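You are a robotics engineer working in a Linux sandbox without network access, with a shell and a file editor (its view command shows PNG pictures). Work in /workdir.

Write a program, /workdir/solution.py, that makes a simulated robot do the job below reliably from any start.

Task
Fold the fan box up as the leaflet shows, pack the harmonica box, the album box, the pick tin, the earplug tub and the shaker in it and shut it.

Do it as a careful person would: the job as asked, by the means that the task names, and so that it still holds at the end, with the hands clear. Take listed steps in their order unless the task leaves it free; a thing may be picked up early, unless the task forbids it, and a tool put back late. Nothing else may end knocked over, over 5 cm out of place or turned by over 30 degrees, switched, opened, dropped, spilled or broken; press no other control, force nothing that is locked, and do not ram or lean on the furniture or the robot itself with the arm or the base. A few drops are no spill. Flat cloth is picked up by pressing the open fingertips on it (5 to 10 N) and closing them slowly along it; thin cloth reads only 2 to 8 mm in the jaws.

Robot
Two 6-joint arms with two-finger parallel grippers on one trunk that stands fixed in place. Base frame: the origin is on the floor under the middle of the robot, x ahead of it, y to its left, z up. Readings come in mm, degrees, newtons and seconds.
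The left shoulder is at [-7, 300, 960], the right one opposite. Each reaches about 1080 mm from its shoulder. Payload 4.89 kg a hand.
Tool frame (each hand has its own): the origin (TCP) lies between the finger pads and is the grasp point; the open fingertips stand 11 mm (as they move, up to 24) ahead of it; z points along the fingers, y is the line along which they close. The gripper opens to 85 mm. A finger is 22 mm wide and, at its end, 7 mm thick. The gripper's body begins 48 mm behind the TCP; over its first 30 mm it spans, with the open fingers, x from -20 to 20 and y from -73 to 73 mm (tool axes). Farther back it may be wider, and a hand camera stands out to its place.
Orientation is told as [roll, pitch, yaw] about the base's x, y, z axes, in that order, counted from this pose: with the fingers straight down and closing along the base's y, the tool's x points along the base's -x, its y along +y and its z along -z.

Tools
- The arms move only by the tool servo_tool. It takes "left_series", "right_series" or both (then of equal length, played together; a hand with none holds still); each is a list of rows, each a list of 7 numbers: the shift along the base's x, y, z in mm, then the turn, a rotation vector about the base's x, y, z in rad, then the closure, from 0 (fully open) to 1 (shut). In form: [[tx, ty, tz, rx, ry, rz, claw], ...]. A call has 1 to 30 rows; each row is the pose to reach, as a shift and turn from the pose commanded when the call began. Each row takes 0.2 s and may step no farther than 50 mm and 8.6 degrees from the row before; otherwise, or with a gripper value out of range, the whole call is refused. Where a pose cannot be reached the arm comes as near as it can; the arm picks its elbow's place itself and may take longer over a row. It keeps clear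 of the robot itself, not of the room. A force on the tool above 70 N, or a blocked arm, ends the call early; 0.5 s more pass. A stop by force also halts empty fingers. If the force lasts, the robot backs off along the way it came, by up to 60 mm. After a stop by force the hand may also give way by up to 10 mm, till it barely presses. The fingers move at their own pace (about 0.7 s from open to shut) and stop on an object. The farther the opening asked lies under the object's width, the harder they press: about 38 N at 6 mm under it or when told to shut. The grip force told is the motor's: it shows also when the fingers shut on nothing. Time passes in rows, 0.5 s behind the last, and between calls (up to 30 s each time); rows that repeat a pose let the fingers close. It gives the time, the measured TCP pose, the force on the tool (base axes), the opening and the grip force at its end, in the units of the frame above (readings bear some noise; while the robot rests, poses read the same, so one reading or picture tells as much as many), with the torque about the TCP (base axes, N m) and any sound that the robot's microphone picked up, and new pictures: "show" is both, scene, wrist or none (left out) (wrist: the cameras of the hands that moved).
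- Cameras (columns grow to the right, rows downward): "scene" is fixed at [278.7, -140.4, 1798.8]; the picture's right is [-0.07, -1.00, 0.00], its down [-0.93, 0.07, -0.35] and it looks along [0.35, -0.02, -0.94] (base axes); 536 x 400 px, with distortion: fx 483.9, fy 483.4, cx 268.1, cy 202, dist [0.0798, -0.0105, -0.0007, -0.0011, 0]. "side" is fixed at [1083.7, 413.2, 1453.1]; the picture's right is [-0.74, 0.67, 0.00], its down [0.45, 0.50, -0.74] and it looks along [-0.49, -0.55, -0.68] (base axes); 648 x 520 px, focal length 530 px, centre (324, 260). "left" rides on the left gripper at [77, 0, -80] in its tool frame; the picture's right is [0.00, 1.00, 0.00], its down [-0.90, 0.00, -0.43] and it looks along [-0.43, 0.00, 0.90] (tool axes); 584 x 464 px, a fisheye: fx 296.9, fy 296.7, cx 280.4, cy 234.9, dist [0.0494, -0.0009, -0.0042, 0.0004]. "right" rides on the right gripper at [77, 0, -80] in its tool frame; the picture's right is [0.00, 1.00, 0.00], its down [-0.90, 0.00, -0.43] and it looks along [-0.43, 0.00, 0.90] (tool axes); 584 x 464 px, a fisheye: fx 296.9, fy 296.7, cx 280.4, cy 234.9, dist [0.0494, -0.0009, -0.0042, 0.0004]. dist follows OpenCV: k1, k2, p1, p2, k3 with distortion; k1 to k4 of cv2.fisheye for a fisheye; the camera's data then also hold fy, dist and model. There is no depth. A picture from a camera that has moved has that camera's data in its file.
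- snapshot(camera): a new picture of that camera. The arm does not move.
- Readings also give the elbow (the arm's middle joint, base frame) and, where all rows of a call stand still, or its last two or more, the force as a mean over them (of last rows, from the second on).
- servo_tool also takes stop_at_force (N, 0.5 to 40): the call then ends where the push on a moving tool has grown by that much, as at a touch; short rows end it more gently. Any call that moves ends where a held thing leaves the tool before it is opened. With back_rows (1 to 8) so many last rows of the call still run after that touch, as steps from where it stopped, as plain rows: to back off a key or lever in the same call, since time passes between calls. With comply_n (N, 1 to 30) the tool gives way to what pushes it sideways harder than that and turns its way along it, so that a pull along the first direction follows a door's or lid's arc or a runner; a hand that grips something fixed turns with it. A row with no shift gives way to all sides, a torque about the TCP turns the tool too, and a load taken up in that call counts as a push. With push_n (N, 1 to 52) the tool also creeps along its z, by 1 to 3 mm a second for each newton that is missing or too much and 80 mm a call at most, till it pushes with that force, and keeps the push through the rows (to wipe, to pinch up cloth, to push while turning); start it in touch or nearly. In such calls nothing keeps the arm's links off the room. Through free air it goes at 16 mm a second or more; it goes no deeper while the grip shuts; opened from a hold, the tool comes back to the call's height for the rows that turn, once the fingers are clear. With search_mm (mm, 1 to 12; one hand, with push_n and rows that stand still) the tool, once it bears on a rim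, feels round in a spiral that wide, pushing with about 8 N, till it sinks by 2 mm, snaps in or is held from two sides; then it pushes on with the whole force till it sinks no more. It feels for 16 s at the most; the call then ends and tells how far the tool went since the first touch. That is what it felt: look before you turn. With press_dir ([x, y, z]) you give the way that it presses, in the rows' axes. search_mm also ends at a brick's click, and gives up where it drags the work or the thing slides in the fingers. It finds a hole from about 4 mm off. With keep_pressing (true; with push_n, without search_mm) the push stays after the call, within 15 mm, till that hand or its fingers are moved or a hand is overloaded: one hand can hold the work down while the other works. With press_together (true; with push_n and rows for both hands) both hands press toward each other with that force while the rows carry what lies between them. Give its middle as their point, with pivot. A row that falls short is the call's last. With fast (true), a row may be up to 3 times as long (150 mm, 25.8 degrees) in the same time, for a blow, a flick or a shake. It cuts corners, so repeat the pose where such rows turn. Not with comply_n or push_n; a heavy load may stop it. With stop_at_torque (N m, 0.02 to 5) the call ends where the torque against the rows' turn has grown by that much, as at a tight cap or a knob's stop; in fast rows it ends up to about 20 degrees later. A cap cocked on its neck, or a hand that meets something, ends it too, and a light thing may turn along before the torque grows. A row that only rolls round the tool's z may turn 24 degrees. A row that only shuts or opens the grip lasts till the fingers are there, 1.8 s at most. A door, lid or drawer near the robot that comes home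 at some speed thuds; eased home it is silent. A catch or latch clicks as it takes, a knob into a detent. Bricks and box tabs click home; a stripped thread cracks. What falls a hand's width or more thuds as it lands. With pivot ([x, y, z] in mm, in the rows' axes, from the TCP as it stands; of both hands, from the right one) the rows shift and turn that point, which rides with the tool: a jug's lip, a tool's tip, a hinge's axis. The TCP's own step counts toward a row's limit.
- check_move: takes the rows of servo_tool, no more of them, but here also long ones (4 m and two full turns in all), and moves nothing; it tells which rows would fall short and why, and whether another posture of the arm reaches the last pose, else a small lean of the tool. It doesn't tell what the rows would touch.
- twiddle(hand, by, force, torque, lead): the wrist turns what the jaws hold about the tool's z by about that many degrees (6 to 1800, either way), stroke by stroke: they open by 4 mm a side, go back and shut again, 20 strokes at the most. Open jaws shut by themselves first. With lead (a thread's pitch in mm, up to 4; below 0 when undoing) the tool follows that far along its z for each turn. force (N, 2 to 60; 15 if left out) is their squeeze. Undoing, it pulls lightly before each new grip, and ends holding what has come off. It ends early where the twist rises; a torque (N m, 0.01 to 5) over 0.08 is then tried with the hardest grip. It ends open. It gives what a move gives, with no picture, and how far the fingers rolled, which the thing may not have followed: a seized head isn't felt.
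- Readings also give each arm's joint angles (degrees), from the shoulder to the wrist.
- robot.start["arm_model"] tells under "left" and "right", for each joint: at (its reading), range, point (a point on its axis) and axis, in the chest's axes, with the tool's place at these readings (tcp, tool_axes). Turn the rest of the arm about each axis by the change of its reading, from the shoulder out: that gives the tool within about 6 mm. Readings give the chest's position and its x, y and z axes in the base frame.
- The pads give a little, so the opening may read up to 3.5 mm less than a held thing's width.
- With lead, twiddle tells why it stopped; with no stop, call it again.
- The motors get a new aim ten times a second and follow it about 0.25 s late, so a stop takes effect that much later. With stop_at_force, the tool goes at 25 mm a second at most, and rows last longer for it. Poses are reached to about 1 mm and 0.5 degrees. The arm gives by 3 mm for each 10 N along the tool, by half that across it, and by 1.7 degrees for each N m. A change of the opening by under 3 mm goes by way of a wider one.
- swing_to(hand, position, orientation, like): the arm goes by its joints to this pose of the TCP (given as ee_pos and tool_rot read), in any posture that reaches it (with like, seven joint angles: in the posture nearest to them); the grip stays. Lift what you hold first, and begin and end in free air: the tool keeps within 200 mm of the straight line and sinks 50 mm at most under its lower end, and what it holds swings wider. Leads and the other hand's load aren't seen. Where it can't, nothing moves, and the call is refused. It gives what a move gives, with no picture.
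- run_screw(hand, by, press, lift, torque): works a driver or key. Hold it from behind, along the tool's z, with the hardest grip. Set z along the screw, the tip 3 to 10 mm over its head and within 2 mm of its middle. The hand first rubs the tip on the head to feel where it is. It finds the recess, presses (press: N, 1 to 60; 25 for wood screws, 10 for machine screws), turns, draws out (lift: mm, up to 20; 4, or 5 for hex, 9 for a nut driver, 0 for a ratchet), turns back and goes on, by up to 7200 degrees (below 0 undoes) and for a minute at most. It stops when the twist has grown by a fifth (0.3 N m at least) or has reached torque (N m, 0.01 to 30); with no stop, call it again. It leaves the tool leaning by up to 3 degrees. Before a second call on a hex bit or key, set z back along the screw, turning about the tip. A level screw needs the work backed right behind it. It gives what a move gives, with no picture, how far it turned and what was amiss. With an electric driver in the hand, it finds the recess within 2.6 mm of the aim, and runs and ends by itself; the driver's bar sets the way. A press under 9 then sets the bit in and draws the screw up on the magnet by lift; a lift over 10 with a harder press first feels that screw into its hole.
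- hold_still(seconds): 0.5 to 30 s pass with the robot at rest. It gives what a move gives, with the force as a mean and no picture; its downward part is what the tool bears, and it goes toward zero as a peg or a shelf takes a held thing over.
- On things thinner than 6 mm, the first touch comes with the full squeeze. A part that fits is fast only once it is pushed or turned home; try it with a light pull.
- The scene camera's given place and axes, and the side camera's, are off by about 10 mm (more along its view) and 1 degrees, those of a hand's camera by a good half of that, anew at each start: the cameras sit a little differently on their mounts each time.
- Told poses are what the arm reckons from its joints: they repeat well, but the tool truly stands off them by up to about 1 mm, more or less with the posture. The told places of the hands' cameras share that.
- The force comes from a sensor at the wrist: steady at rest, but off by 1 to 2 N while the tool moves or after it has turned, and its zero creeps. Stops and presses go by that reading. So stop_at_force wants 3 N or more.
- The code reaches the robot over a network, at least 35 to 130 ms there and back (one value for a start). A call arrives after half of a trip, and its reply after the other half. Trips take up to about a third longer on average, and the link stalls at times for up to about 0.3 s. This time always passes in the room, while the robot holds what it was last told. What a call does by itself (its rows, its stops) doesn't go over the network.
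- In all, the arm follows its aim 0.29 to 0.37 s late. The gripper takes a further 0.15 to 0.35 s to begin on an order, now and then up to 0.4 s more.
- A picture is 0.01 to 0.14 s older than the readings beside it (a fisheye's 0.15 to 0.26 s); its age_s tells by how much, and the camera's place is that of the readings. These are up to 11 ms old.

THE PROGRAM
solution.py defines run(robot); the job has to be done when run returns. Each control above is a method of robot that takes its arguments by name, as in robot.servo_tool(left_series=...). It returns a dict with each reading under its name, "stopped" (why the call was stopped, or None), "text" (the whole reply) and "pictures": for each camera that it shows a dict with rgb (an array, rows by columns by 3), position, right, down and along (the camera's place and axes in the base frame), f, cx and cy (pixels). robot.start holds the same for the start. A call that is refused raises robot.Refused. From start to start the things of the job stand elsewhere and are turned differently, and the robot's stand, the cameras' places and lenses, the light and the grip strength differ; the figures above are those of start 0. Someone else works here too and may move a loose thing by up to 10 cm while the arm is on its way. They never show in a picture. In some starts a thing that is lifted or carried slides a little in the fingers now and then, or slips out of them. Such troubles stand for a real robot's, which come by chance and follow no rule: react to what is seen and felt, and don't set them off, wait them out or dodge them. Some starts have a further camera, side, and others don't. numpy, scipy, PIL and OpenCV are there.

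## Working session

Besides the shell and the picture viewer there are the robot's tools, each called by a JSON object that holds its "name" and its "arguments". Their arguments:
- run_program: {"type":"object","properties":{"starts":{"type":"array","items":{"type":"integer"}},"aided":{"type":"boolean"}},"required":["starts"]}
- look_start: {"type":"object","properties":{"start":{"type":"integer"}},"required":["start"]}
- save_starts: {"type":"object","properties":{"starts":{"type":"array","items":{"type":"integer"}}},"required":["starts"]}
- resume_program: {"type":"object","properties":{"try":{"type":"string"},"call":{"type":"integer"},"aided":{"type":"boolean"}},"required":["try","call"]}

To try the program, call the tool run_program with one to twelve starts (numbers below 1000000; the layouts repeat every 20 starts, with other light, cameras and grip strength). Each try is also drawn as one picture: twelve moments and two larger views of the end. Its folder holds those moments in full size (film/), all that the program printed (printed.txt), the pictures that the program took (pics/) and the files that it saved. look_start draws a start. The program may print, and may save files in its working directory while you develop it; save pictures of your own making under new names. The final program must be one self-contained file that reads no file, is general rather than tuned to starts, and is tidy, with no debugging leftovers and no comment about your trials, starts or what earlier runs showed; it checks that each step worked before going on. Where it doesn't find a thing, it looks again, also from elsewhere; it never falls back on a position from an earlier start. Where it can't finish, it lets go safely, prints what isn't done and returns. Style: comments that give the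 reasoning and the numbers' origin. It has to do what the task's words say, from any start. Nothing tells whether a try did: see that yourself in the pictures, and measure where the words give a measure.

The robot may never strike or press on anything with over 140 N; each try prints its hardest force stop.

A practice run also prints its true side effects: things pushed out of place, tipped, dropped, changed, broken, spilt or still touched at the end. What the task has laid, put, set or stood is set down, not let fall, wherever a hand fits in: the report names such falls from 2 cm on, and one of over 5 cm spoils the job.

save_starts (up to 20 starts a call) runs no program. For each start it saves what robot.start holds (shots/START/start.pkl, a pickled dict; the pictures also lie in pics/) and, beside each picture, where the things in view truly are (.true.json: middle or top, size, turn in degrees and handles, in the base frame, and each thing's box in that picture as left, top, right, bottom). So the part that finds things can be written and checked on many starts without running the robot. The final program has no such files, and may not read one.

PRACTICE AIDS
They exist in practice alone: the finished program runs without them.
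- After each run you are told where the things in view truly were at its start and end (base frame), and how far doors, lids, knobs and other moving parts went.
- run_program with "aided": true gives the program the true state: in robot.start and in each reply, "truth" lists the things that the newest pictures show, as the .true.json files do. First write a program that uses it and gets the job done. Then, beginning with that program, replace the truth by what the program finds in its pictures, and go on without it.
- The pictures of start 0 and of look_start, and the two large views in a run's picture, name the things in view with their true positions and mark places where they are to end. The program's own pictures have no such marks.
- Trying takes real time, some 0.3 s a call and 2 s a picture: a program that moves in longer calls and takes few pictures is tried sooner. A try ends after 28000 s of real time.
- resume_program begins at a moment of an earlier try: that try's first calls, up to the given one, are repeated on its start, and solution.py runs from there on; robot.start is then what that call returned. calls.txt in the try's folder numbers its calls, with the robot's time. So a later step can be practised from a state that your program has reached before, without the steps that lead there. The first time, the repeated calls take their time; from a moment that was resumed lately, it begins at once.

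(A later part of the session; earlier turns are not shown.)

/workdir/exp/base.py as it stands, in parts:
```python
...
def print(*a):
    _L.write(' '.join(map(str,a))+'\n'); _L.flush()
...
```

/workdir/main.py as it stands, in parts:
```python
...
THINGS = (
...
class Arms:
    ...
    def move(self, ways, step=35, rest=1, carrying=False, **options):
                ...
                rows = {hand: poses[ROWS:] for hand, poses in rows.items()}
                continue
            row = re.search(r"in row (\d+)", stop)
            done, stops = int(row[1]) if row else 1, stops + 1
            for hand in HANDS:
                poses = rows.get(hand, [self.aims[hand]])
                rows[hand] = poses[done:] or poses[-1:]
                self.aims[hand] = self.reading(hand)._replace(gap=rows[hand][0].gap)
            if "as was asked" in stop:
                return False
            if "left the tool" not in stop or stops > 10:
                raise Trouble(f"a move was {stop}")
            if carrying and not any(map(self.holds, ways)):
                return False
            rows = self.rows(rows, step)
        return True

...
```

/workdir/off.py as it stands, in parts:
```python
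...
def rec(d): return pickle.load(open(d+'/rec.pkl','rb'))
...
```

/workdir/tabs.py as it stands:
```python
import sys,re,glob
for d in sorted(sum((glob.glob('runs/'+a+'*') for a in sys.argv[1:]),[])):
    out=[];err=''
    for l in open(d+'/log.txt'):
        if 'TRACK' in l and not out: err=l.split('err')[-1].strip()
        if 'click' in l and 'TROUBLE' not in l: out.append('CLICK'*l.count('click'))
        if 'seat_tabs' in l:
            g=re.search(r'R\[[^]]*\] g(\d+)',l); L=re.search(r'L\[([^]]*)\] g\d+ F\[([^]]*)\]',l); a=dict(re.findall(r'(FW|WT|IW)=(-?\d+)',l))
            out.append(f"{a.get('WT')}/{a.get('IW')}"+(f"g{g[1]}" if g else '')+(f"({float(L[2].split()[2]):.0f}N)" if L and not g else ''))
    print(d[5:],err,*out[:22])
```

{"name": "run_program", "arguments": {"starts": [16,18,19,8], "aided": true}}

```text
start 16: the program ran to its end; ended at 604 s after 279 calls; force stops 0; side effects: harmonica box was let fall 4 cm into its place; picture: runs/033_start16/film.png
truly, at the start (base frame, mm): fan box middle [782.0, 56.0, 741.0], turned 14.0 degrees; harmonica box middle [741.0, -410.0, 751.0], turned 158.0 degrees; fan box inside top [782.0, 58.0, 743.0], turned 14.0 degrees; album box middle [705.0, -249.0, 749.0], turned 127.0 degrees; pick tin middle [715.0, -334.0, 749.0], turned 0.0 degrees; earplug tub middle [850.0, -258.0, 750.0], turned 2.0 degrees; shaker middle [849.0, -399.0, 751.0], turned -78.0 degrees; fan box left side middle [670.0, 29.0, 741.0], turned to 0.0 degrees (shut 90.0, open 0.0); fan box left back ear middle [641.0, 146.0, 741.0], turned to 0.0 degrees (shut 90.0, open 0.0); fan box left front ear middle [699.0, -90.0, 741.0], turned to -0.0 degrees (shut 90.0, open 0.0); fan box left lid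 wing middle [623.0, 264.0, 741.0], turned to 0.0 degrees (shut 90.0, open 0.0); fan box back wall middle [754.0, 173.0, 741.0], turned to -0.0 degrees (shut 90.0, open 0.0); fan box front wall middle [811.0, -61.0, 741.0], turned to -0.0 degrees (shut 90.0, open 0.0); fan box wall top middle [817.0, -88.0, 741.0], turned to -0.0 degrees (shut 90.0, open 0.0); fan box lid middle [726.0, 286.0, 741.0], turned to 0.0 degrees (shut 90.0, open 0.0)
truly, at the end (base frame, mm): fan box middle [716.0, -29.0, 741.0], turned 0.0 degrees; harmonica box middle [700.0, -140.0, 755.0], turned 180.0 degrees; fan box inside top [716.0, -27.0, 743.0], turned 0.0 degrees; album box middle [705.0, -249.0, 749.0], turned 127.0 degrees; pick tin middle [715.0, -334.0, 749.0], turned 0.0 degrees; earplug tub middle [850.0, -258.0, 750.0], turned 2.0 degrees; shaker middle [849.0, -399.0, 751.0], turned -78.0 degrees; fan box lid flap middle [716.0, 263.0, 888.0], turned to 50.5 degrees (shut 90.0, open 0.0); fan box wall top middle [716.0, -123.0, 790.0], turned to 86.5 degrees (shut 90.0, open 0.0); fan box left lid wing middle [630.0, 177.0, 836.0], turned to 93.6 degrees (shut 90.0, open 0.0); fan box right side middle [808.0, -29.0, 766.0], turned to 89.2 degrees (shut 90.0, open 0.0); fan box inner wall middle [716.0, -119.0, 766.0], turned to 92.6 degrees (shut 90.0, open 0.0); fan box front wall middle [716.0, -126.0, 766.0], turned to 89.4 degrees (shut 90.0, open 0.0); fan box right front ear middle [778.0, -123.0, 766.0], turned to 89.6 degrees (shut 90.0, open 0.0); fan box lid middle [716.0, 184.0, 819.0], turned to -0.8 degrees (shut 90.0, open 0.0); fan box left side middle [624.0, -29.0, 766.0], turned to 89.2 degrees (shut 90.0, open 0.0)
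truly, parts that move: fan box left side turns from 90 (shut) to 0 (open) degrees: 0 at the start, 0 to 158.5 on the way, 89.2 at the end; fan box left back ear turns from 90 (shut) to 0 (open) degrees: 0 at the start, -71 to 162.7 on the way, 92.3 at the end; fan box left front ear turns from 90 (shut) to 0 (open) degrees: -0 at the start, -71.1 to 163.1 on the way, 89.6 at the end; fan box left lid wing turns from 90 (shut) to 0 (open) degrees: 0 at the start, -0.6 to 160.7 on the way, 93.6 at the end; fan box back wall turns from 90 (shut) to 0 (open) degrees: -0 at the start, -0.2 to 85.7 on the way, 34.3 at the end; fan box front wall turns from 90 (shut) to 0 (open) degrees: -0 at the start, -0.1 to 90.9 on the way, 89.4 at the end; fan box wall top turns from 90 (shut) to 0 (open) degrees: -0 at the start, -0 to 90.4 on the way, 86.5 at the end; fan box lid turns from 90 (shut) to 0 (open) degrees: 0 at the start, -0.8 to 7.6 on the way, -0.8 at the end
Stopped: the harmonica box does not get into the box. Not done: pack the five things; shut the lid.

start 18: the program ran to its end; ended at 941 s after 510 calls; force stops 0; side effects: none; picture: runs/033_start18/film.png
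truly, at the start (base frame, mm): fan box middle [556.0, -6.0, 741.0], turned -3.0 degrees; harmonica box middle [551.0, -232.0, 751.0], turned -179.0 degrees; fan box inside top [556.0, -5.0, 743.0], turned -3.0 degrees; album box middle [510.0, -461.0, 749.0], turned 166.0 degrees; pick tin middle [662.0, -372.0, 749.0], turned -176.0 degrees; earplug tub middle [694.0, -292.0, 750.0], turned 152.0 degrees; shaker middle [599.0, -298.0, 751.0], turned -148.0 degrees; fan box right side middle [672.0, -12.0, 741.0], turned to 0.0 degrees (shut 90.0, open 0.0); fan box back wall middle [563.0, 114.0, 741.0], turned to -0.0 degrees (shut 90.0, open 0.0); fan box left side middle [441.0, 0.0, 741.0], turned to 0.0 degrees (shut 90.0, open 0.0); fan box front wall middle [550.0, -127.0, 741.0], turned to -0.0 degrees (shut 90.0, open 0.0); fan box wall top middle [549.0, -154.0, 741.0], turned to -0.0 degrees (shut 90.0, open 0.0); fan box right back ear middle [678.0, 108.0, 741.0], turned to 0.0 degrees (shut 90.0, open 0.0); fan box right front ear middle [665.0, -135.0, 741.0], turned to -0.0 degrees (shut 90.0, open 0.0); fan box left back ear middle [447.0, 120.0, 741.0], turned to 0.0 degrees (shut 90.0, open 0.0); fan box left front ear middle [435.0, -123.0, 741.0], turned to -0.0 degrees (shut 90.0, open 0.0)
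truly, at the end (base frame, mm): fan box middle [527.0, -32.0, 741.0], turned -1.0 degrees; harmonica box middle [510.0, 34.0, 754.0], turned 179.0 degrees; fan box inside top [527.0, -30.0, 743.0], turned -1.0 degrees; album box middle [510.0, -461.0, 749.0], turned 166.0 degrees; pick tin middle [662.0, -372.0, 749.0], turned -176.0 degrees; earplug tub middle [694.0, -292.0, 750.0], turned 152.0 degrees; shaker middle [496.0, 30.0, 780.0], turned -179.0 degrees; fan box lid flap middle [531.0, 259.0, 889.0], turned to 51.4 degrees (shut 90.0, open 0.0); fan box wall top middle [525.0, -125.0, 790.0], turned to 87.6 degrees (shut 90.0, open 0.0); fan box left lid wing middle [444.0, 175.0, 837.0], turned to 93.5 degrees (shut 90.0, open 0.0); fan box right side middle [618.0, -33.0, 766.0], turned to 89.2 degrees (shut 90.0, open 0.0); fan box inner wall middle [525.0, -121.0, 766.0], turned to 91.6 degrees (shut 90.0, open 0.0); fan box front wall middle [525.0, -128.0, 766.0], turned to 89.4 degrees (shut 90.0, open 0.0); fan box right front ear middle [588.0, -126.0, 766.0], turned to 89.6 degrees (shut 90.0, open 0.0); fan box lid middle [530.0, 181.0, 819.0], turned to -1.0 degrees (shut 90.0, open 0.0); fan box right back ear middle [593.0, 60.0, 766.0], turned to 91.9 degrees (shut 90.0, open 0.0)
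truly, parts that move: fan box right side turns from 90 (shut) to 0 (open) degrees: 0 at the start, 0 to 156.7 on the way, 89.2 at the end; fan box back wall turns from 90 (shut) to 0 (open) degrees: -0 at the start, -0.2 to 87.3 on the way, 34.5 at the end; fan box left side turns from 90 (shut) to 0 (open) degrees: 0 at the start, 0 to 158.7 on the way, 89.2 at the end; fan box front wall turns from 90 (shut) to 0 (open) degrees: -0 at the start, -0.1 to 90.8 on the way, 89.4 at the end; fan box wall top turns from 90 (shut) to 0 (open) degrees: -0 at the start, -0 to 91.2 on the way, 87.6 at the end; fan box right back ear turns from 90 (shut) to 0 (open) degrees: 0 at the start, -65.2 to 163.3 on the way, 91.9 at the end; fan box right front ear turns from 90 (shut) to 0 (open) degrees: -0 at the start, -65.2 to 163.6 on the way, 89.6 at the end; fan box left back ear turns from 90 (shut) to 0 (open) degrees: 0 at the start, -71.9 to 162.8 on the way, 90.7 at the end
Stopped: the harmonica box does not get into the box. Not done: pack the five things; shut the lid.

start 19: the program ran to its end; ended at 1020 s after 487 calls; force stops 0; side effects: fan shaker was dropped, not set down; earplug tub was let fall 5 cm into its place; shaker was let fall 6 cm into its place; picture: runs/033_start19/film.png
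truly, at the start (base frame, mm): fan box middle [566.0, 29.0, 741.0], turned -2.0 degrees; harmonica box middle [457.0, -267.0, 751.0], turned 71.0 degrees; fan box inside top [566.0, 31.0, 743.0], turned -2.0 degrees; album box middle [582.0, -239.0, 749.0], turned -18.0 degrees; pick tin middle [531.0, -445.0, 749.0], turned 130.0 degrees; earplug tub middle [563.0, -327.0, 750.0], turned -104.0 degrees; shaker middle [441.0, -404.0, 751.0], turned 57.0 degrees; fan box back wall middle [571.0, 150.0, 741.0], turned to -0.0 degrees (shut 90.0, open 0.0); fan box left side middle [451.0, 33.0, 741.0], turned to 0.0 degrees (shut 90.0, open 0.0); fan box right side middle [682.0, 24.0, 741.0], turned to 0.0 degrees (shut 90.0, open 0.0); fan box left back ear middle [456.0, 153.0, 741.0], turned to 0.0 degrees (shut 90.0, open 0.0); fan box front wall middle [562.0, -92.0, 741.0], turned to -0.0 degrees (shut 90.0, open 0.0); fan box right back ear middle [686.0, 144.0, 741.0], turned to 0.0 degrees (shut 90.0, open 0.0); fan box wall top middle [561.0, -119.0, 741.0], turned to -0.0 degrees (shut 90.0, open 0.0); fan box left front ear middle [446.0, -89.0, 741.0], turned to -0.0 degrees (shut 90.0, open 0.0); fan box right front ear middle [677.0, -98.0, 741.0], turned to -0.0 degrees (shut 90.0, open 0.0)
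truly, at the end (base frame, mm): fan box middle [475.0, -35.0, 741.0], turned -1.0 degrees; harmonica box middle [457.0, 30.0, 754.0], turned 179.0 degrees; fan box inside top [475.0, -33.0, 743.0], turned -1.0 degrees; album box middle [459.0, -69.0, 778.0], turned -89.0 degrees; pick tin middle [523.0, -70.0, 763.0], turned 179.0 degrees; earplug tub middle [526.0, -14.0, 753.0], turned -99.0 degrees; shaker middle [444.0, -17.0, 754.0], turned 0.0 degrees; fan box lid flap middle [477.0, 258.0, 886.0], turned to 51.0 degrees (shut 90.0, open 0.0); fan box wall top middle [474.0, -129.0, 790.0], turned to 87.9 degrees (shut 90.0, open 0.0); fan box left lid wing middle [391.0, 172.0, 835.0], turned to 93.5 degrees (shut 90.0, open 0.0); fan box right side middle [567.0, -36.0, 766.0], turned to 89.3 degrees (shut 90.0, open 0.0); fan box inner wall middle [474.0, -125.0, 766.0], turned to 91.3 degrees (shut 90.0, open 0.0); fan box front wall middle [474.0, -132.0, 766.0], turned to 89.4 degrees (shut 90.0, open 0.0); fan box right front ear middle [537.0, -129.0, 766.0], turned to 89.6 degrees (shut 90.0, open 0.0); fan box right back ear middle [541.0, 56.0, 766.0], turned to 92.6 degrees (shut 90.0, open 0.0); fan box left side middle [383.0, -34.0, 766.0], turned to 89.3 degrees (shut 90.0, open 0.0)
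truly, parts that move: fan box back wall turns from 90 (shut) to 0 (open) degrees: -0 at the start, -0.2 to 85.6 on the way, 33.7 at the end; fan box left side turns from 90 (shut) to 0 (open) degrees: 0 at the start, 0 to 158.8 on the way, 89.3 at the end; fan box right side turns from 90 (shut) to 0 (open) degrees: 0 at the start, 0 to 156.4 on the way, 89.3 at the end; fan box left back ear turns from 90 (shut) to 0 (open) degrees: 0 at the start, -72 to 163.2 on the way, 91.5 at the end; fan box front wall turns from 90 (shut) to 0 (open) degrees: -0 at the start, -0.1 to 90.7 on the way, 89.4 at the end; fan box right back ear turns from 90 (shut) to 0 (open) degrees: 0 at the start, -64.1 to 163.9 on the way, 92.6 at the end; fan box wall top turns from 90 (shut) to 0 (open) degrees: -0 at the start, -0 to 91.7 on the way, 87.9 at the end; fan box left front ear turns from 90 (shut) to 0 (open) degrees: -0 at the start, -72 to 164.4 on the way, 89.6 at the end
Stopped: the album box does not get into the box. Not done: pack the five things; shut the lid.

start 8: the program ran to its end; ended at 589 s after 275 calls; force stops 0; side effects: harmonica box was let fall 4 cm into its place; picture: runs/033_start8/film.png
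truly, at the start (base frame, mm): fan box middle [614.0, 41.0, 741.0], turned 14.0 degrees; harmonica box middle [640.0, -283.0, 751.0], turned 89.0 degrees; fan box inside top [614.0, 42.0, 743.0], turned 14.0 degrees; album box middle [715.0, -264.0, 749.0], turned -15.0 degrees; pick tin middle [541.0, -213.0, 749.0], turned -97.0 degrees; earplug tub middle [569.0, -369.0, 750.0], turned -158.0 degrees; shaker middle [664.0, -400.0, 751.0], turned 137.0 degrees; fan box back wall middle [584.0, 157.0, 741.0], turned to -0.0 degrees (shut 90.0, open 0.0); fan box right side middle [726.0, 70.0, 741.0], turned to 0.0 degrees (shut 90.0, open 0.0); fan box left side middle [502.0, 12.0, 741.0], turned to 0.0 degrees (shut 90.0, open 0.0); fan box front wall middle [645.0, -76.0, 741.0], turned to -0.0 degrees (shut 90.0, open 0.0); fan box right back ear middle [696.0, 186.0, 741.0], turned to 0.0 degrees (shut 90.0, open 0.0); fan box left back ear middle [472.0, 128.0, 741.0], turned to 0.0 degrees (shut 90.0, open 0.0); fan box wall top middle [651.0, -103.0, 741.0], turned to -0.0 degrees (shut 90.0, open 0.0); fan box right front ear middle [757.0, -49.0, 741.0], turned to -0.0 degrees (shut 90.0, open 0.0); fan box left front ear middle [533.0, -107.0, 741.0], turned to -0.0 degrees (shut 90.0, open 0.0)
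truly, at the end (base frame, mm): fan box middle [579.0, -21.0, 741.0], turned 0.0 degrees; harmonica box middle [551.0, -91.0, 754.0], turned 180.0 degrees; fan box inside top [579.0, -19.0, 743.0], turned 0.0 degrees; album box middle [715.0, -264.0, 749.0], turned -15.0 degrees; pick tin middle [541.0, -213.0, 749.0], turned -97.0 degrees; earplug tub middle [569.0, -369.0, 750.0], turned -158.0 degrees; shaker middle [664.0, -400.0, 751.0], turned 137.0 degrees; fan box lid flap middle [581.0, 266.0, 894.0], turned to 52.9 degrees (shut 90.0, open 0.0); fan box wall top middle [578.0, -114.0, 790.0], turned to 86.8 degrees (shut 90.0, open 0.0); fan box left lid wing middle [494.0, 182.0, 839.0], turned to 92.5 degrees (shut 90.0, open 0.0); fan box right side middle [671.0, -21.0, 766.0], turned to 89.1 degrees (shut 90.0, open 0.0); fan box inner wall middle [578.0, -110.0, 766.0], turned to 92.3 degrees (shut 90.0, open 0.0); fan box front wall middle [578.0, -118.0, 766.0], turned to 89.4 degrees (shut 90.0, open 0.0); fan box right front ear middle [641.0, -115.0, 766.0], turned to 89.6 degrees (shut 90.0, open 0.0); fan box lid middle [580.0, 190.0, 822.0], turned to -1.0 degrees (shut 90.0, open 0.0); fan box right lid wing middle [667.0, 181.0, 839.0], turned to 90.7 degrees (shut 90.0, open 0.0)
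truly, parts that move: fan box back wall turns from 90 (shut) to 0 (open) degrees: -0 at the start, -0.2 to 88.8 on the way, 36.7 at the end; fan box right side turns from 90 (shut) to 0 (open) degrees: 0 at the start, 0 to 153.6 on the way, 89.1 at the end; fan box left side turns from 90 (shut) to 0 (open) degrees: 0 at the start, 0 to 157.7 on the way, 89.2 at the end; fan box front wall turns from 90 (shut) to 0 (open) degrees: -0 at the start, -0.1 to 90.9 on the way, 89.4 at the end; fan box right back ear turns from 90 (shut) to 0 (open) degrees: 0 at the start, -54.9 to 165.8 on the way, 93 at the end; fan box left back ear turns from 90 (shut) to 0 (open) degrees: 0 at the start, -68.6 to 162.6 on the way, 91.4 at the end; fan box wall top turns from 90 (shut) to 0 (open) degrees: -0 at the start, -0.6 to 90.5 on the way, 86.8 at the end; fan box right front ear turns from 90 (shut) to 0 (open) degrees: -0 at the start, -54.9 to 163.6 on the way, 89.6 at the end
Stopped: the harmonica box does not get into the box. Not done: pack the five things; shut the lid.
```

```bash
cd /workdir; python3 tabs.py 033; cat > pk.py <<'E'
from off import *
import re
for d in sorted(sum((glob.glob('runs/'+a+'*') for a in sys.argv[1:]),[])):
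    R={r['n']:r for r in rec(d)}; print('==',d); on=False; out=''; last={}
    for l in open(d+'/log.txt'):
        if l.startswith('STEP'): on='pack' in l
        if not on: continue
        m=re.match(r'(\d+) t=\d+ (\w+):\d+ .*?R\[([^]]*)\] g(\d+)',l)
        if 'INJECT' in l: out+=' INJECT '+l.split()[2][:3]+l.split()[-1]
        elif 'left the tool' in l: out+=' SLIP'
        elif 'as was asked' in l: touch=True; out+=' T'
        elif m and m[2] not in ('pack',):
            p=[round(float(x)) for x in m[3].split()]
            if m[2]=='seek': out+=' s'
            elif p[2]<55 or out.endswith('T'): out+=f" {m[2][0]}"+(f"{p[0]},{p[1]}," if max(abs(p[0]-last.get('x',999)),abs(p[1]-last.get('y',999)))>2 else '')+f"{p[2]}g{m[4]}"; last['x'],last['y']=p[:2]
        elif 'THINGS' in l and ' pack:' in l:
            n=int(l.split()[1]); T={t['name']:t for t in R[n].get('truth') or []}
            if 'ASKEW' not in l:
                print(out); out=f'{n}'
                for t in THINGS:
                    if t.name in T and 'fan box' in T:
                        c=np.r_[np.array(T[t.name]['centre'])-T['fan box']['centre'],T[t.name]['yaw']].astype(int)
                        if t.name in last and abs(c-last[t.name]).max()>4: out+=f' {t.name[:3].upper()}{c.tolist()}'.replace(', ',',')
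                        last[t.name]=c
            bad=[x for x in re.findall(r'(\w{3})(-|\[[^]]*\])',l) if x[1]=='-' or 'ASKEW' in l or np.abs(np.array(x[1][1:-1].split(),float)).max()>5]
            out+=(' A:' if 'ASKEW' in l else ' ')+''.join(a+re.sub(r' +',' ',b) for a,b in bad)
    print(out)
E
python3 pk.py 033 | cut -c1-230
```

```text
033_start16 [ 0.4 -0.8 -0.  -0.1] 44/124g13 46/123(0N) 51/123g11 61/119(43N) CLICKCLICK 82/98g10 87/94g10 90/90g10 90/90g14 89/90(-0N) 89/90g30 89/90g30
033_start18 [-2.4  2.3  0.6  0.3] 46/123g13 47/123(0N) 57/122g9 59/120(48N) 61/118g9 CLICKCLICK 88/93g10 91/90g11 91/89g14 90/89(-0N) 90/89g30 90/89g30
033_start19 [-1.2  1.2  0.4  0.1] 47/123g13 49/122(-2N) 58/122g9 60/119(48N) CLICKCLICK 87/94g10 89/91g10 91/89g10 92/89g13 90/89(-2N) 90/89g30 90/89g30
033_start8 [0.8 0.2 1.4 0. ] 42/125g14 44/124(-3N) 50/124g11 CLICKCLICK 83/97(38N) 85/95g10 86/94g10 90/90g11 90/90g14 89/90(-3N) 89/90g30 89/90g30
== runs/033_start16

210 har-sha-pic- p24,-379,5g51 p4g31 INJECT har-108
219 HAR[-16,-111,14,180] har-sha-pic- A:har- s T p-12,-113,46g39 p49g39 p48g15 p48g39
232 har-sha-pic- A:har- T p-12,-110,46g39 p49g39 p48g15 p48g39
241 har-sha-pic- A:har- T p46g39 p49g39 p48g15 p48g39
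250 har-sha-pic- A:har- T p46g39 p50g39 p48g15 p48g39
259 har-sha-pic- A:har- T p-12,-113,46g40 p49g39 p47g15 p48g39
268 har-sha-pic- A:har- T p-12,-110,46g39 p49g39 p48g15 p48g39
277 har-sha-pic- A:har-
== runs/033_start18

210 alb- p27,-202,4g52 p4g31 INJECT har-64
219 HAR[-17,-60,13,180] alb- p74,-267,4g48 p5g28 INJECT sha-84
228 SHA[-31,-72,39,-180] sha[ 3. -6.4]alb- T p-15,-60,50g39 p52g39 p52g15 p51g39
237 sha[ 2. -6.5]alb- s s T p49g39 p52g39 p52g15 p51g39
250 har-sha[ 3.5 -5.2]alb- A:har[2. 1.3] s s s s s s p9g39 p9g34 T s-17,64,11g33 s9g41
275 HAR[-18,66,13,177] SHA[-31,64,39,180] har-sha[ 2. 10.4]alb- A:har- p7g48 p7g31 T s-32,18,7g31 s6g39
288 HAR[-33,20,13,179] SHA[-47,17,39,-179] har-sha[2. 5.8]alb- A:har- p7g48 p7g31 T s7g31 s6g39
303 har-sha[0.5 5.3]alb- A:har- p8g48 p8g31 T s8g31 s6g39
318 har-sha[-0. 6.3]alb- A:har- p7g48 p7g31 T s7g31 s6g39
333 har-sha[2. 6.1]alb- A:har- p8g48 p8g31 T s8g31 s6g39
348 har-sha[0.5 5.9]alb- A:har- p7g48 p7g31 T s-32,18,7g31 s6g39
363 har-sha[2. 6.]alb- A:har- s s s s s s s s s s s s s s s s s p-32,15,8g52 p7g31 s-17,64,7g31 s5g39
412 HAR[-16,66,13,179] SHA[-30,63,39,-179] har-sha[ 3.5 10.5]alb- A:har- s s s s s s s s s s s s s s s s s s p8g51 p8g31 T s-15,20,8g31 s7g39
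463 HAR[-15,22,13,179] SHA[-28,19,39,-179] har-sha[3. 5.6]alb- A:har- s s s s s s s s s s s s s s s p7g51 p7g31 T s-16,64,7g31 s6g39
508 HAR[-17,66,13,179] SHA[-31,62,39,-179] har-sha[ 3. 10.6]alb- A:har-
== runs/033_start19

210 sha-pic- p-17,-239,4g51 p4g31 INJECT har-25
219 HAR[-18,-21,13,178] sha-pic- p-17,-22,8g51 p7g31 T s-17,64,8g31 s6g39
232 HAR[-17,64,13,179] sha-pic- p-30,-374,5g48 p4g28 INJECT sha1
241 SHA[-32,2,13,-4] pic- p-33,2,7g48 p7g28 T s-32,18,6g28 s6g36
254 SHA[-30,19,13,-1] pic- p92,-296,4g62 p5g41 INJECT ear-21
263 EAR[53,-19,12,-99] pic- p54,-18,7g62 p8g41 T s52,21,8g41 s6g49
276 EAR[51,20,12,-99] pic- p109,-208,4g65 p4g44 INJECT alb-106
285  p-38,-144,4g82 p4g68 T s-32,-106,55g68 s48g76
298 ALB[-14,-125,34,93] alb[ 7.9 -23.7]pic- T p-8,-144,9g83 p12g83 p9g56 T s-25,-35,12g55 s8g64
314 ALB[-27,-52,37,-87] alb-pic- A:alb[ 7.4 -6.6] T p-26,-66,16g83 p19g83 p18g50 T s-25,-41,18g49 s14g58
330 alb-pic- A:alb[ 6.4 -6. ] T p-28,-66,14g78 p17g78 p16g52 T s-27,-57,50g52 s50g61
346 ALB[-18,-46,37,-87] PIC[56,-410,8,130] alb-pic- A:alb- p9g53 p6g18 T s-50,-36,6g18 s6g26
359 ALB[-54,-36,37,-86] alb-pic- A:alb- s s s s s s s s s s s s s s s s s s s s s s p-66,-44,12g53 p10g18 T s-24,-35,8g18 s9g26
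426 ALB[-16,-34,37,-87] alb-pic- A:alb[9.4 1.6] p59,-408,4g60 p4g40 INJECT pic-101
435 PIC[34,-181,19,166] alb-pic[ 4.9 -7.1] A:alb- s s s s s p38,-174,4g60 p3g18 T s55,-35,6g18 s6g26
458 PIC[55,-35,22,180] alb-pic- A:alb[17.9 1.9]pic[13.4 5.4] s s s s s p66,-34,8g48 p6g18 T s60,-35,6g18 s6g26
485 PIC[48,-35,22,179] alb-pic- A:alb[18.4 0.7]pic[13.9 5.7]
== runs/033_start8

210 sha-ear- p63,-273,4g52 p4g31 INJECT har-71
219 HAR[-29,-70,13,180] sha-ear- T p-26,-70,46g39 p49g39 p48g15 p48g39
228 sha-ear- T p46g39 p49g39 p48g15 p48g39
237 sha-ear- T p46g39 p49g39 p48g15 p48g39
246 sha-ear- T p46g39 p49g39 p48g15 p48g39
255 sha-ear- T p46g39 p49g39 p48g15 p48g39
264 sha-ear- T p46g39 p49g39 p49g15 p48g39
273 sha-ear-
```

```bash
cd /workdir && wc -l src/*.py && cat build
```

```text
  202 src/1_model.py
  191 src/2_vision.py
  134 src/3_things.py
  145 src/4_arms.py
  152 src/5_bench.py
  307 src/6_fold.py
  177 src/7_pack.py
   81 src/8_shut.py
   37 src/9_run.py
 1426 total
#!/bin/bash
# build [extra dev files]: main.py = final program; solution.py = main + extras
cd /workdir; cat src/[0-9]_*.py > main.py; cat main.py "$@" > solution.py; python3 -m py_compile solution.py
```

```bash
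cd /workdir && cat src/7_pack.py
```

```text
# ------------------------------------------------------------------- packing

GRIP_HEIGHT = 4.5
RELEASE = 8.0  # the gap reads up to 3.5 mm too small, so this frees a thing by 2 mm a side
OVER_BOX = Pose((20, -10, 130), tool())

Grip = namedtuple("Grip", "pose width along room")


def at_height(pose, height):
    return pose._replace(place=np.array([*pose.place[:2], height]))


def spot_in_box(bench, thing):
    """A thing's x, y and yaw in the box frame; half a turn makes no difference."""
    spot = np.linalg.inv(bench.arms.frame) @ bench.spots[thing]
    return spot[0, 3], spot[1, 3], (np.degrees(np.arctan2(spot[1, 0], spot[0, 0])) + 90) % 180 - 90


def room_among_things(bench, thing, points):
    """How far these points of the box frame stay from all other things."""
    points = apply(bench.arms.frame, points)
    return min(clearance(points, spot, other) for other, spot in bench.spots.items() if other != thing)


def room_for_thing(bench, thing, x, y, yaw):
    """How far a thing lying there stays from the others, and from where wings and flap go."""
    points = apply(level_frame(x, y, 0, yaw), np.vstack([footprint(thing), footprint(thing) / 2]))
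    return min(room_among_things(bench, thing, points), np.min((80, 82) - np.abs(points[:, :2] - (0, 8))))


def room_for_hand(bench, thing, pose):
    """How far the fingertips stay from other things, and the knuckles from the walls.

    The tips are 10 mm thick; at the walls' height the fingers stand out by 27.
    """
    hand, half = frame(pose.place, pose.axes), pose.gap / 2
    tips = np.vstack([rectangle(FINGER, 5) + (0, sign * (half + 5), 0) for sign in (-1, 1)])
    x, y, _ = apply(hand, rectangle(16, half + 27) - (0, 0, 44)).T
    if abs(pose.place[0]) < SIDE_X and pose.place[1] > -WALL_Y:
        # The back is still open between the ears, which end 37 mm from the middle.
        walls = np.min([SIDE_X - 2 - abs(x), y + WALL_Y - 8, np.maximum(37 - abs(x), EAR_Y - 2 - y)])
    else:
        walls = np.min(np.maximum(abs(x) - SIDE_X, -y - WALL_Y)) - 2
    return min(walls, room_among_things(bench, thing, apply(hand, tips)))


def plan_grip(bench, thing):
    """The grip that best keeps the fingers off other things and the box's walls.

    Where there is room it goes upright across the middle, with 10 mm of play a
    side. The camera is turned toward the robot or the box, where the air is free.
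    """
    x, y, yaw = spot_in_box(bench, thing)
    ground = CARD if abs(x) < SIDE_X and abs(y) < WALL_Y else 0
    leans = span(10 if y > -WALL_Y - 70 else 0, 10)
    ways = [(yaw, thing.width, thing.length), (yaw + 90, thing.length, thing.width)]
    if is_round(thing):
        ways = [(angle, thing.width, 0) for angle in range(0, 180, 15)]
    options = []
    for angle, width, length in ways:
        angle = (angle + 115) % 180 - 115
        plays = [play for play in (10, 6, 4) if width + 2 * play <= OPEN]
        for along, play, *lean in grid(span(0.2 * length, 6), plays, leans, leans):
            pose = bench.off_wall(Pose((*(x, y) + polar(along, angle), ground), tool(angle, lean), width + 2 * play))
            dip = np.abs(pose.axes[2, :2]) @ (FINGER, pose.gap / 2 + 7)  # of a leaning hand's lowest corner
            room = room_for_hand(bench, thing, pose)
            merit = min(room, 3) + 0.25 * play - 0.08 * abs(along) - 0.005 * abs(angle) - 0.08 * width - 0.6 * dip
            pose = at_height(pose, ground + max(GRIP_HEIGHT, dip + 1.5))
            options.append((merit, Grip(pose, width, along, room)))
    return max(options, key=lambda option: option[0])[1]


def plan_place(bench, thing, hand):
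    """The thing's own place or, if another has fallen there, the nearest free one.

    The hand's pose is told from the thing's middle.
    """
    def lack(place):
        """Fingers that lack up to 4 mm of room only nudge a neighbour aside."""
        return max(0, 4 - room_for_thing(bench, thing, *place, 0),
                   -4 - room_for_hand(bench, thing, hand._replace(place=hand.place + (*place, 0))))

    if not lack(thing.place):
        return thing.place
    return min(grid(span(60, 5), span(70, 5)), key=lambda place: lack(place) + np.hypot(*place - thing.place) / 20)


def pick_up(bench, thing):
    """Take a thing; give the grip if it is in the fingers, else None.

    It may have been moved, so the hand only goes down where it has just seen it.
    """
    arms = bench.arms
    for attempt in range(2 * TRIES):
        hover = at_height(plan_grip(bench, thing).pose, 90)
        arms.go(RIGHT, arms.raised(RIGHT, 90), hover, rest=2)
        view = arms.view(RIGHT)
        if not (thing in bench.note_things(view, THINGS) or attempt and bench.note_things(view, [thing], True)):
            bench.seek([thing])
        grip = plan_grip(bench, thing)
        if np.linalg.norm(grip.pose.place[:2] - hover.place[:2]) < 15:
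            break
    arms.go(RIGHT, at_height(grip.pose, 90), at_height(grip.pose, 60), rest=0)
    # An early touch may be on something that the thing lies on or leans against.
    if not arms.go(RIGHT, grip.pose, step=5, stop_at_force=5):
        arms.go(RIGHT, arms.aim(RIGHT, (0, 0, 3)))
    # The tips are kept in place up to the thing's width. 8 mm under its thinnest
    # side gives the full squeeze, however it lies.
    closed = arms.to_tcp(arms.aim(RIGHT)._replace(gap=grip.width))._replace(gap=thing.height - 8)
    arms.go(RIGHT, arms.to_tip(closed), rest=4)
    if arms.holds(RIGHT) and arms.measured(RIGHT).gap < grip.width + 5:
        return grip
    arms.grip(RIGHT, grip.pose.gap)
    return None


def set_down(arms, height):
    """Lower what the right hand holds till it rests, and let go of it."""
    arms.go(RIGHT, at_height(arms.aim(RIGHT), height), step=4, stop_at_force=4, carrying=True)
    arms.grip(RIGHT, min(arms.measured(RIGHT).gap + RELEASE, OPEN))
    arms.go(RIGHT, arms.raised(RIGHT, 90), step=20, rest=0)


def carry_in(bench, thing, grip):
    """Carry the thing in, low over the table, and give the place it was meant for."""
    arms = bench.arms
    start = arms.aim(RIGHT)
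    yaw = 90 * (grip.width > thing.width)
    # The thing stays level if the hand keeps its lean about the closing line.
    axes = tool(yaw) @ turn("y", np.degrees(np.arcsin(start.axes[2, 0])))
    offset = np.append(polar(grip.along, yaw), 0)
    place = plan_place(bench, thing, Pose(offset, axes, grip.width + RELEASE))
    gate = -WALL_Y - 20 - thing.length / 2
    over = Pose(offset + (*place, 68), axes, start.gap)
    way = [at_height(start, 68)]
    if start.place[1] < gate:
        way = [at_height(start, 40), *(over._replace(place=(over.place[0], gate, z)) for z in (40, 68))]
    if arms.go(RIGHT, *way, over, step=25, rest=2, carrying=True) and arms.holds(RIGHT):
        bench.track(arms.view(RIGHT))
        if arms.go(RIGHT, over, at_height(over, 55), rest=0, carrying=True):
            set_down(arms, CARD + 2)
    return place


def is_packed(bench, thing, place, tries):
    """A thing off its place takes a neighbour's room, and is picked up again.

    If the fingers can't get at it, anywhere under the lid will do.
    """
    x, y, yaw = spot_in_box(bench, thing)
    if abs(x - place[0]) < 9 and abs(y - place[1]) < 6 and (is_round(thing) or abs(yaw) < 10):
        return True
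    return room_for_thing(bench, thing, x, y, yaw) > -4 and (tries > TRIES or plan_grip(bench, thing).room < 0)


def pack(bench):
    """Put the things in one by one, and look into the box after each."""
    arms, tries, places = bench.arms, dict.fromkeys(THINGS, 0), {thing: thing.place for thing in THINGS}
    while True:
        view = bench.look(RIGHT, arms.raised(RIGHT, 90), OVER_BOX)
        seen = bench.note_things(view, THINGS)
        seen += bench.note_things(view, [thing for thing in THINGS if tries[thing] and thing not in seen], True)
        waiting = [thing for thing in THINGS
                   if thing not in seen or not is_packed(bench, thing, places[thing], tries[thing])]
        if not waiting:
            return
        # One that has fallen goes first, as it may hide another.
        thing = max(waiting, key=lambda thing: thing in seen and tries[thing] > 0)
        if tries[thing] > 2 * TRIES:
            raise Trouble(f"the {thing.name} does not get into the box")
        tries[thing] += 1
        grip = pick_up(bench, thing)
        if grip:
            places[thing] = carry_in(bench, thing, grip)
```

```bash
cd /workdir && cat src/3_things.py
```

```text
# -------------------------------------------------------- finding the things

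def is_white(view):
    return (view.warm > 0.14) & (view.warm + view.yellow < 0.34) & (view.light > -0.15) | view.glare


def is_blue(view):
    return (view.warm + view.yellow < 0.1 * view.light - 0.2) & (view.warm < 0.12) & (view.yellow < -0.25)


def is_red(view):
    return (view.warm - view.yellow > 0.7) & (view.yellow > -0.22)


def is_orange(view):
    return (view.warm + view.yellow + 0.8 * view.light > 0.85) & (view.warm > 0.47) & (view.yellow > 0.12)


def is_brown(view):
    """The shaker's hue is 0.52 to 0.6; that of card nears it the darker the card is."""
    hue = view.warm - view.yellow / 2
    return (hue > 0.43 - 0.08 * view.light) & (hue < 0.75) & (np.abs(view.yellow - 0.18) < 0.18) & (view.light > -1.2)


Thing = namedtuple("Thing", "name length width height colour place")

# Each lies with its length along x at its place in the box frame. The rows are
# 16 mm apart, to let a finger in, 12 mm from where the wings go, and 30 mm from
# the front wall, for the knuckles. They are filled from the back, so that nothing
# is carried over another.
THINGS = (
    Thing("harmonica box", 106, 31, 23, is_blue, (-17, 64)),
    Thing("shaker", 75, 28, 22, is_brown, (-32, 18)),
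    Thing("earplug tub", 42, 42, 21, is_orange, (52, 20)),
    Thing("album box", 70, 45, 18, is_white, (-37, -35)),
    Thing("pick tin", 58, 40, 18, is_red, (43, -37)),
)


def is_round(thing):
    return thing.length == thing.width


def rectangle(half_x, half_y):
    """Points along a level rectangle's rim."""
    shares = np.linspace(-1, 1, 13)
    return np.vstack([grid(shares, (-1, 1), [0]), grid((-1, 1), shares, [0])]) * (half_x, half_y, 0)


def footprint(thing):
    if is_round(thing):
        return np.array([(*polar(thing.width / 2, angle), 0) for angle in range(0, 360, 15)])
    return rectangle(thing.length / 2, thing.width / 2)


def cover(points, xs, ys):
    """A map over xs and ys that is 1 inside the points' convex hull."""
    cells = (points[:, :2] - (xs[0], ys[0])) / (xs[1] - xs[0])
    image = np.zeros((len(xs), len(ys)), np.uint8)
    cv2.fillConvexPoly(image, cv2.convexHull(np.int32(16 * cells[:, ::-1])), 255, cv2.LINE_AA, 4)
    return np.float32(image) / 255


def grow(mask, cells):
    return cv2.dilate(mask, cv2.getStructuringElement(cv2.MORPH_ELLIPSE, (2 * cells + 1,) * 2))


def find_thing(view, state, thing, area, askew=False):
    """The thing's frame, if it lies in view in the area (x0, x1, y0, y1); else None.

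    The picture is laid flat at the height of the thing's top. Its shape is tried
    at all places and turns; the best few are then fitted finely, sides included.
    A thing that may lie `askew`, as after a fall, need not fill that shape.
    """
    own = np.float32(thing.colour(view))
    white = np.float32(is_white(view))  # all five bear white print
    coloured = np.any([other.colour(view) for other in THINGS], 0)
    # Where brown or orange blurs into green, a thin seam looks like card.
    card = np.float32((view.warm > 0.26) & (view.yellow > -0.02) & ~coloured)
    ground = np.maximum(view.table, cv2.morphologyEx(card, cv2.MORPH_OPEN, np.ones((5, 5))))
    evidence = np.maximum(own, 0.4 * white) - ground
    eye, top = view.eye(state), state["z"] + thing.height + CARD / 2

    def flattened(xs, ys, *images):
        pixels = view.project(state, grid(xs, ys, [top]).reshape(len(xs), len(ys), 3))
        return [sample(image, pixels) for image in images]

    def fitted(guess):
        xs, ys = guess[0] + span(90, 0.75), guess[1] + span(90, 0.75)
        maps = flattened(xs, ys, evidence, own, np.maximum(own, white), ground)

        def outline(x, y, yaw):
            upper = apply(level_frame(x, y, top, yaw), footprint(thing))
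            lower = eye + (upper - eye) * (eye[2] - top) / (eye[2] - top + thing.height)
            return cover(np.vstack([upper, lower]), xs, ys)

        for size in (4, 4, 4, 2, 2, 2, 1, 1, 1, 0.5, 0.5):
            for nudge in np.eye(3) * size:
                guess = max((guess, guess + nudge, guess - nudge), key=lambda g: np.sum(outline(*g) * maps[0]))
        inside = outline(*guess)
        around = grow(inside, 9) - grow(inside, 3)
        _, own_in, known_in, ground_in = (np.average(image, weights=inside) for image in maps)
        _, _, known_out, ground_out = (np.average(image, weights=around) for image in maps)
        # The tub's orange is only a rim round its label. Ground must lie all
        # round, which rules out the drawings on the leaflet.
        slack = 0.2 if askew else 0
        if (own_in > (0.12 if is_round(thing) else 0.45 - slack) and known_in > 0.5 - slack
                and ground_in < 0.3 + slack and known_out < 0.3 + slack and ground_out > 0.4 - slack):
            return level_frame(*guess[:2], state["z"], guess[2])
        return None

    xs, ys = np.arange(*area[:2], 3.0), np.arange(*area[2:], 3.0)
    flat, = flattened(xs, ys, evidence)
    yaws = [0] if is_round(thing) else range(0, 180, 10)
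    shapes = [cover(footprint(thing) @ turn("z", yaw).T, span(66, 3), span(66, 3)) for yaw in yaws]
    scores = np.array([cv2.filter2D(flat, -1, 1.5 * shape - 0.5 * grow(shape, 3)) for shape in shapes])
    for _ in range(3):
        yaw, row, column = np.unravel_index(scores.argmax(), scores.shape)
        spot = fitted(np.array([xs[row], ys[column], yaws[yaw]]))
        # A fit that has run to the area's border lies on the room's floor or the leaflet.
        if spot is not None and np.all((spot[:2, 3] - area[::2] > 12) & (area[1::2] - spot[:2, 3] > 12)):
            return spot
        scores[:, max(row - 12, 0):row + 12, max(column - 12, 0):column + 12] = -np.inf
    return None


def clearance(points, spot, thing):
    """How far the points stay from a thing that lies at this spot, seen from above."""
    local = np.abs(apply(np.linalg.inv(spot), points)[:, :2])
    if is_round(thing):
        return np.hypot(*local.T).min() - thing.width / 2
    return (local - (thing.length / 2, thing.width / 2)).max(1).min()
```

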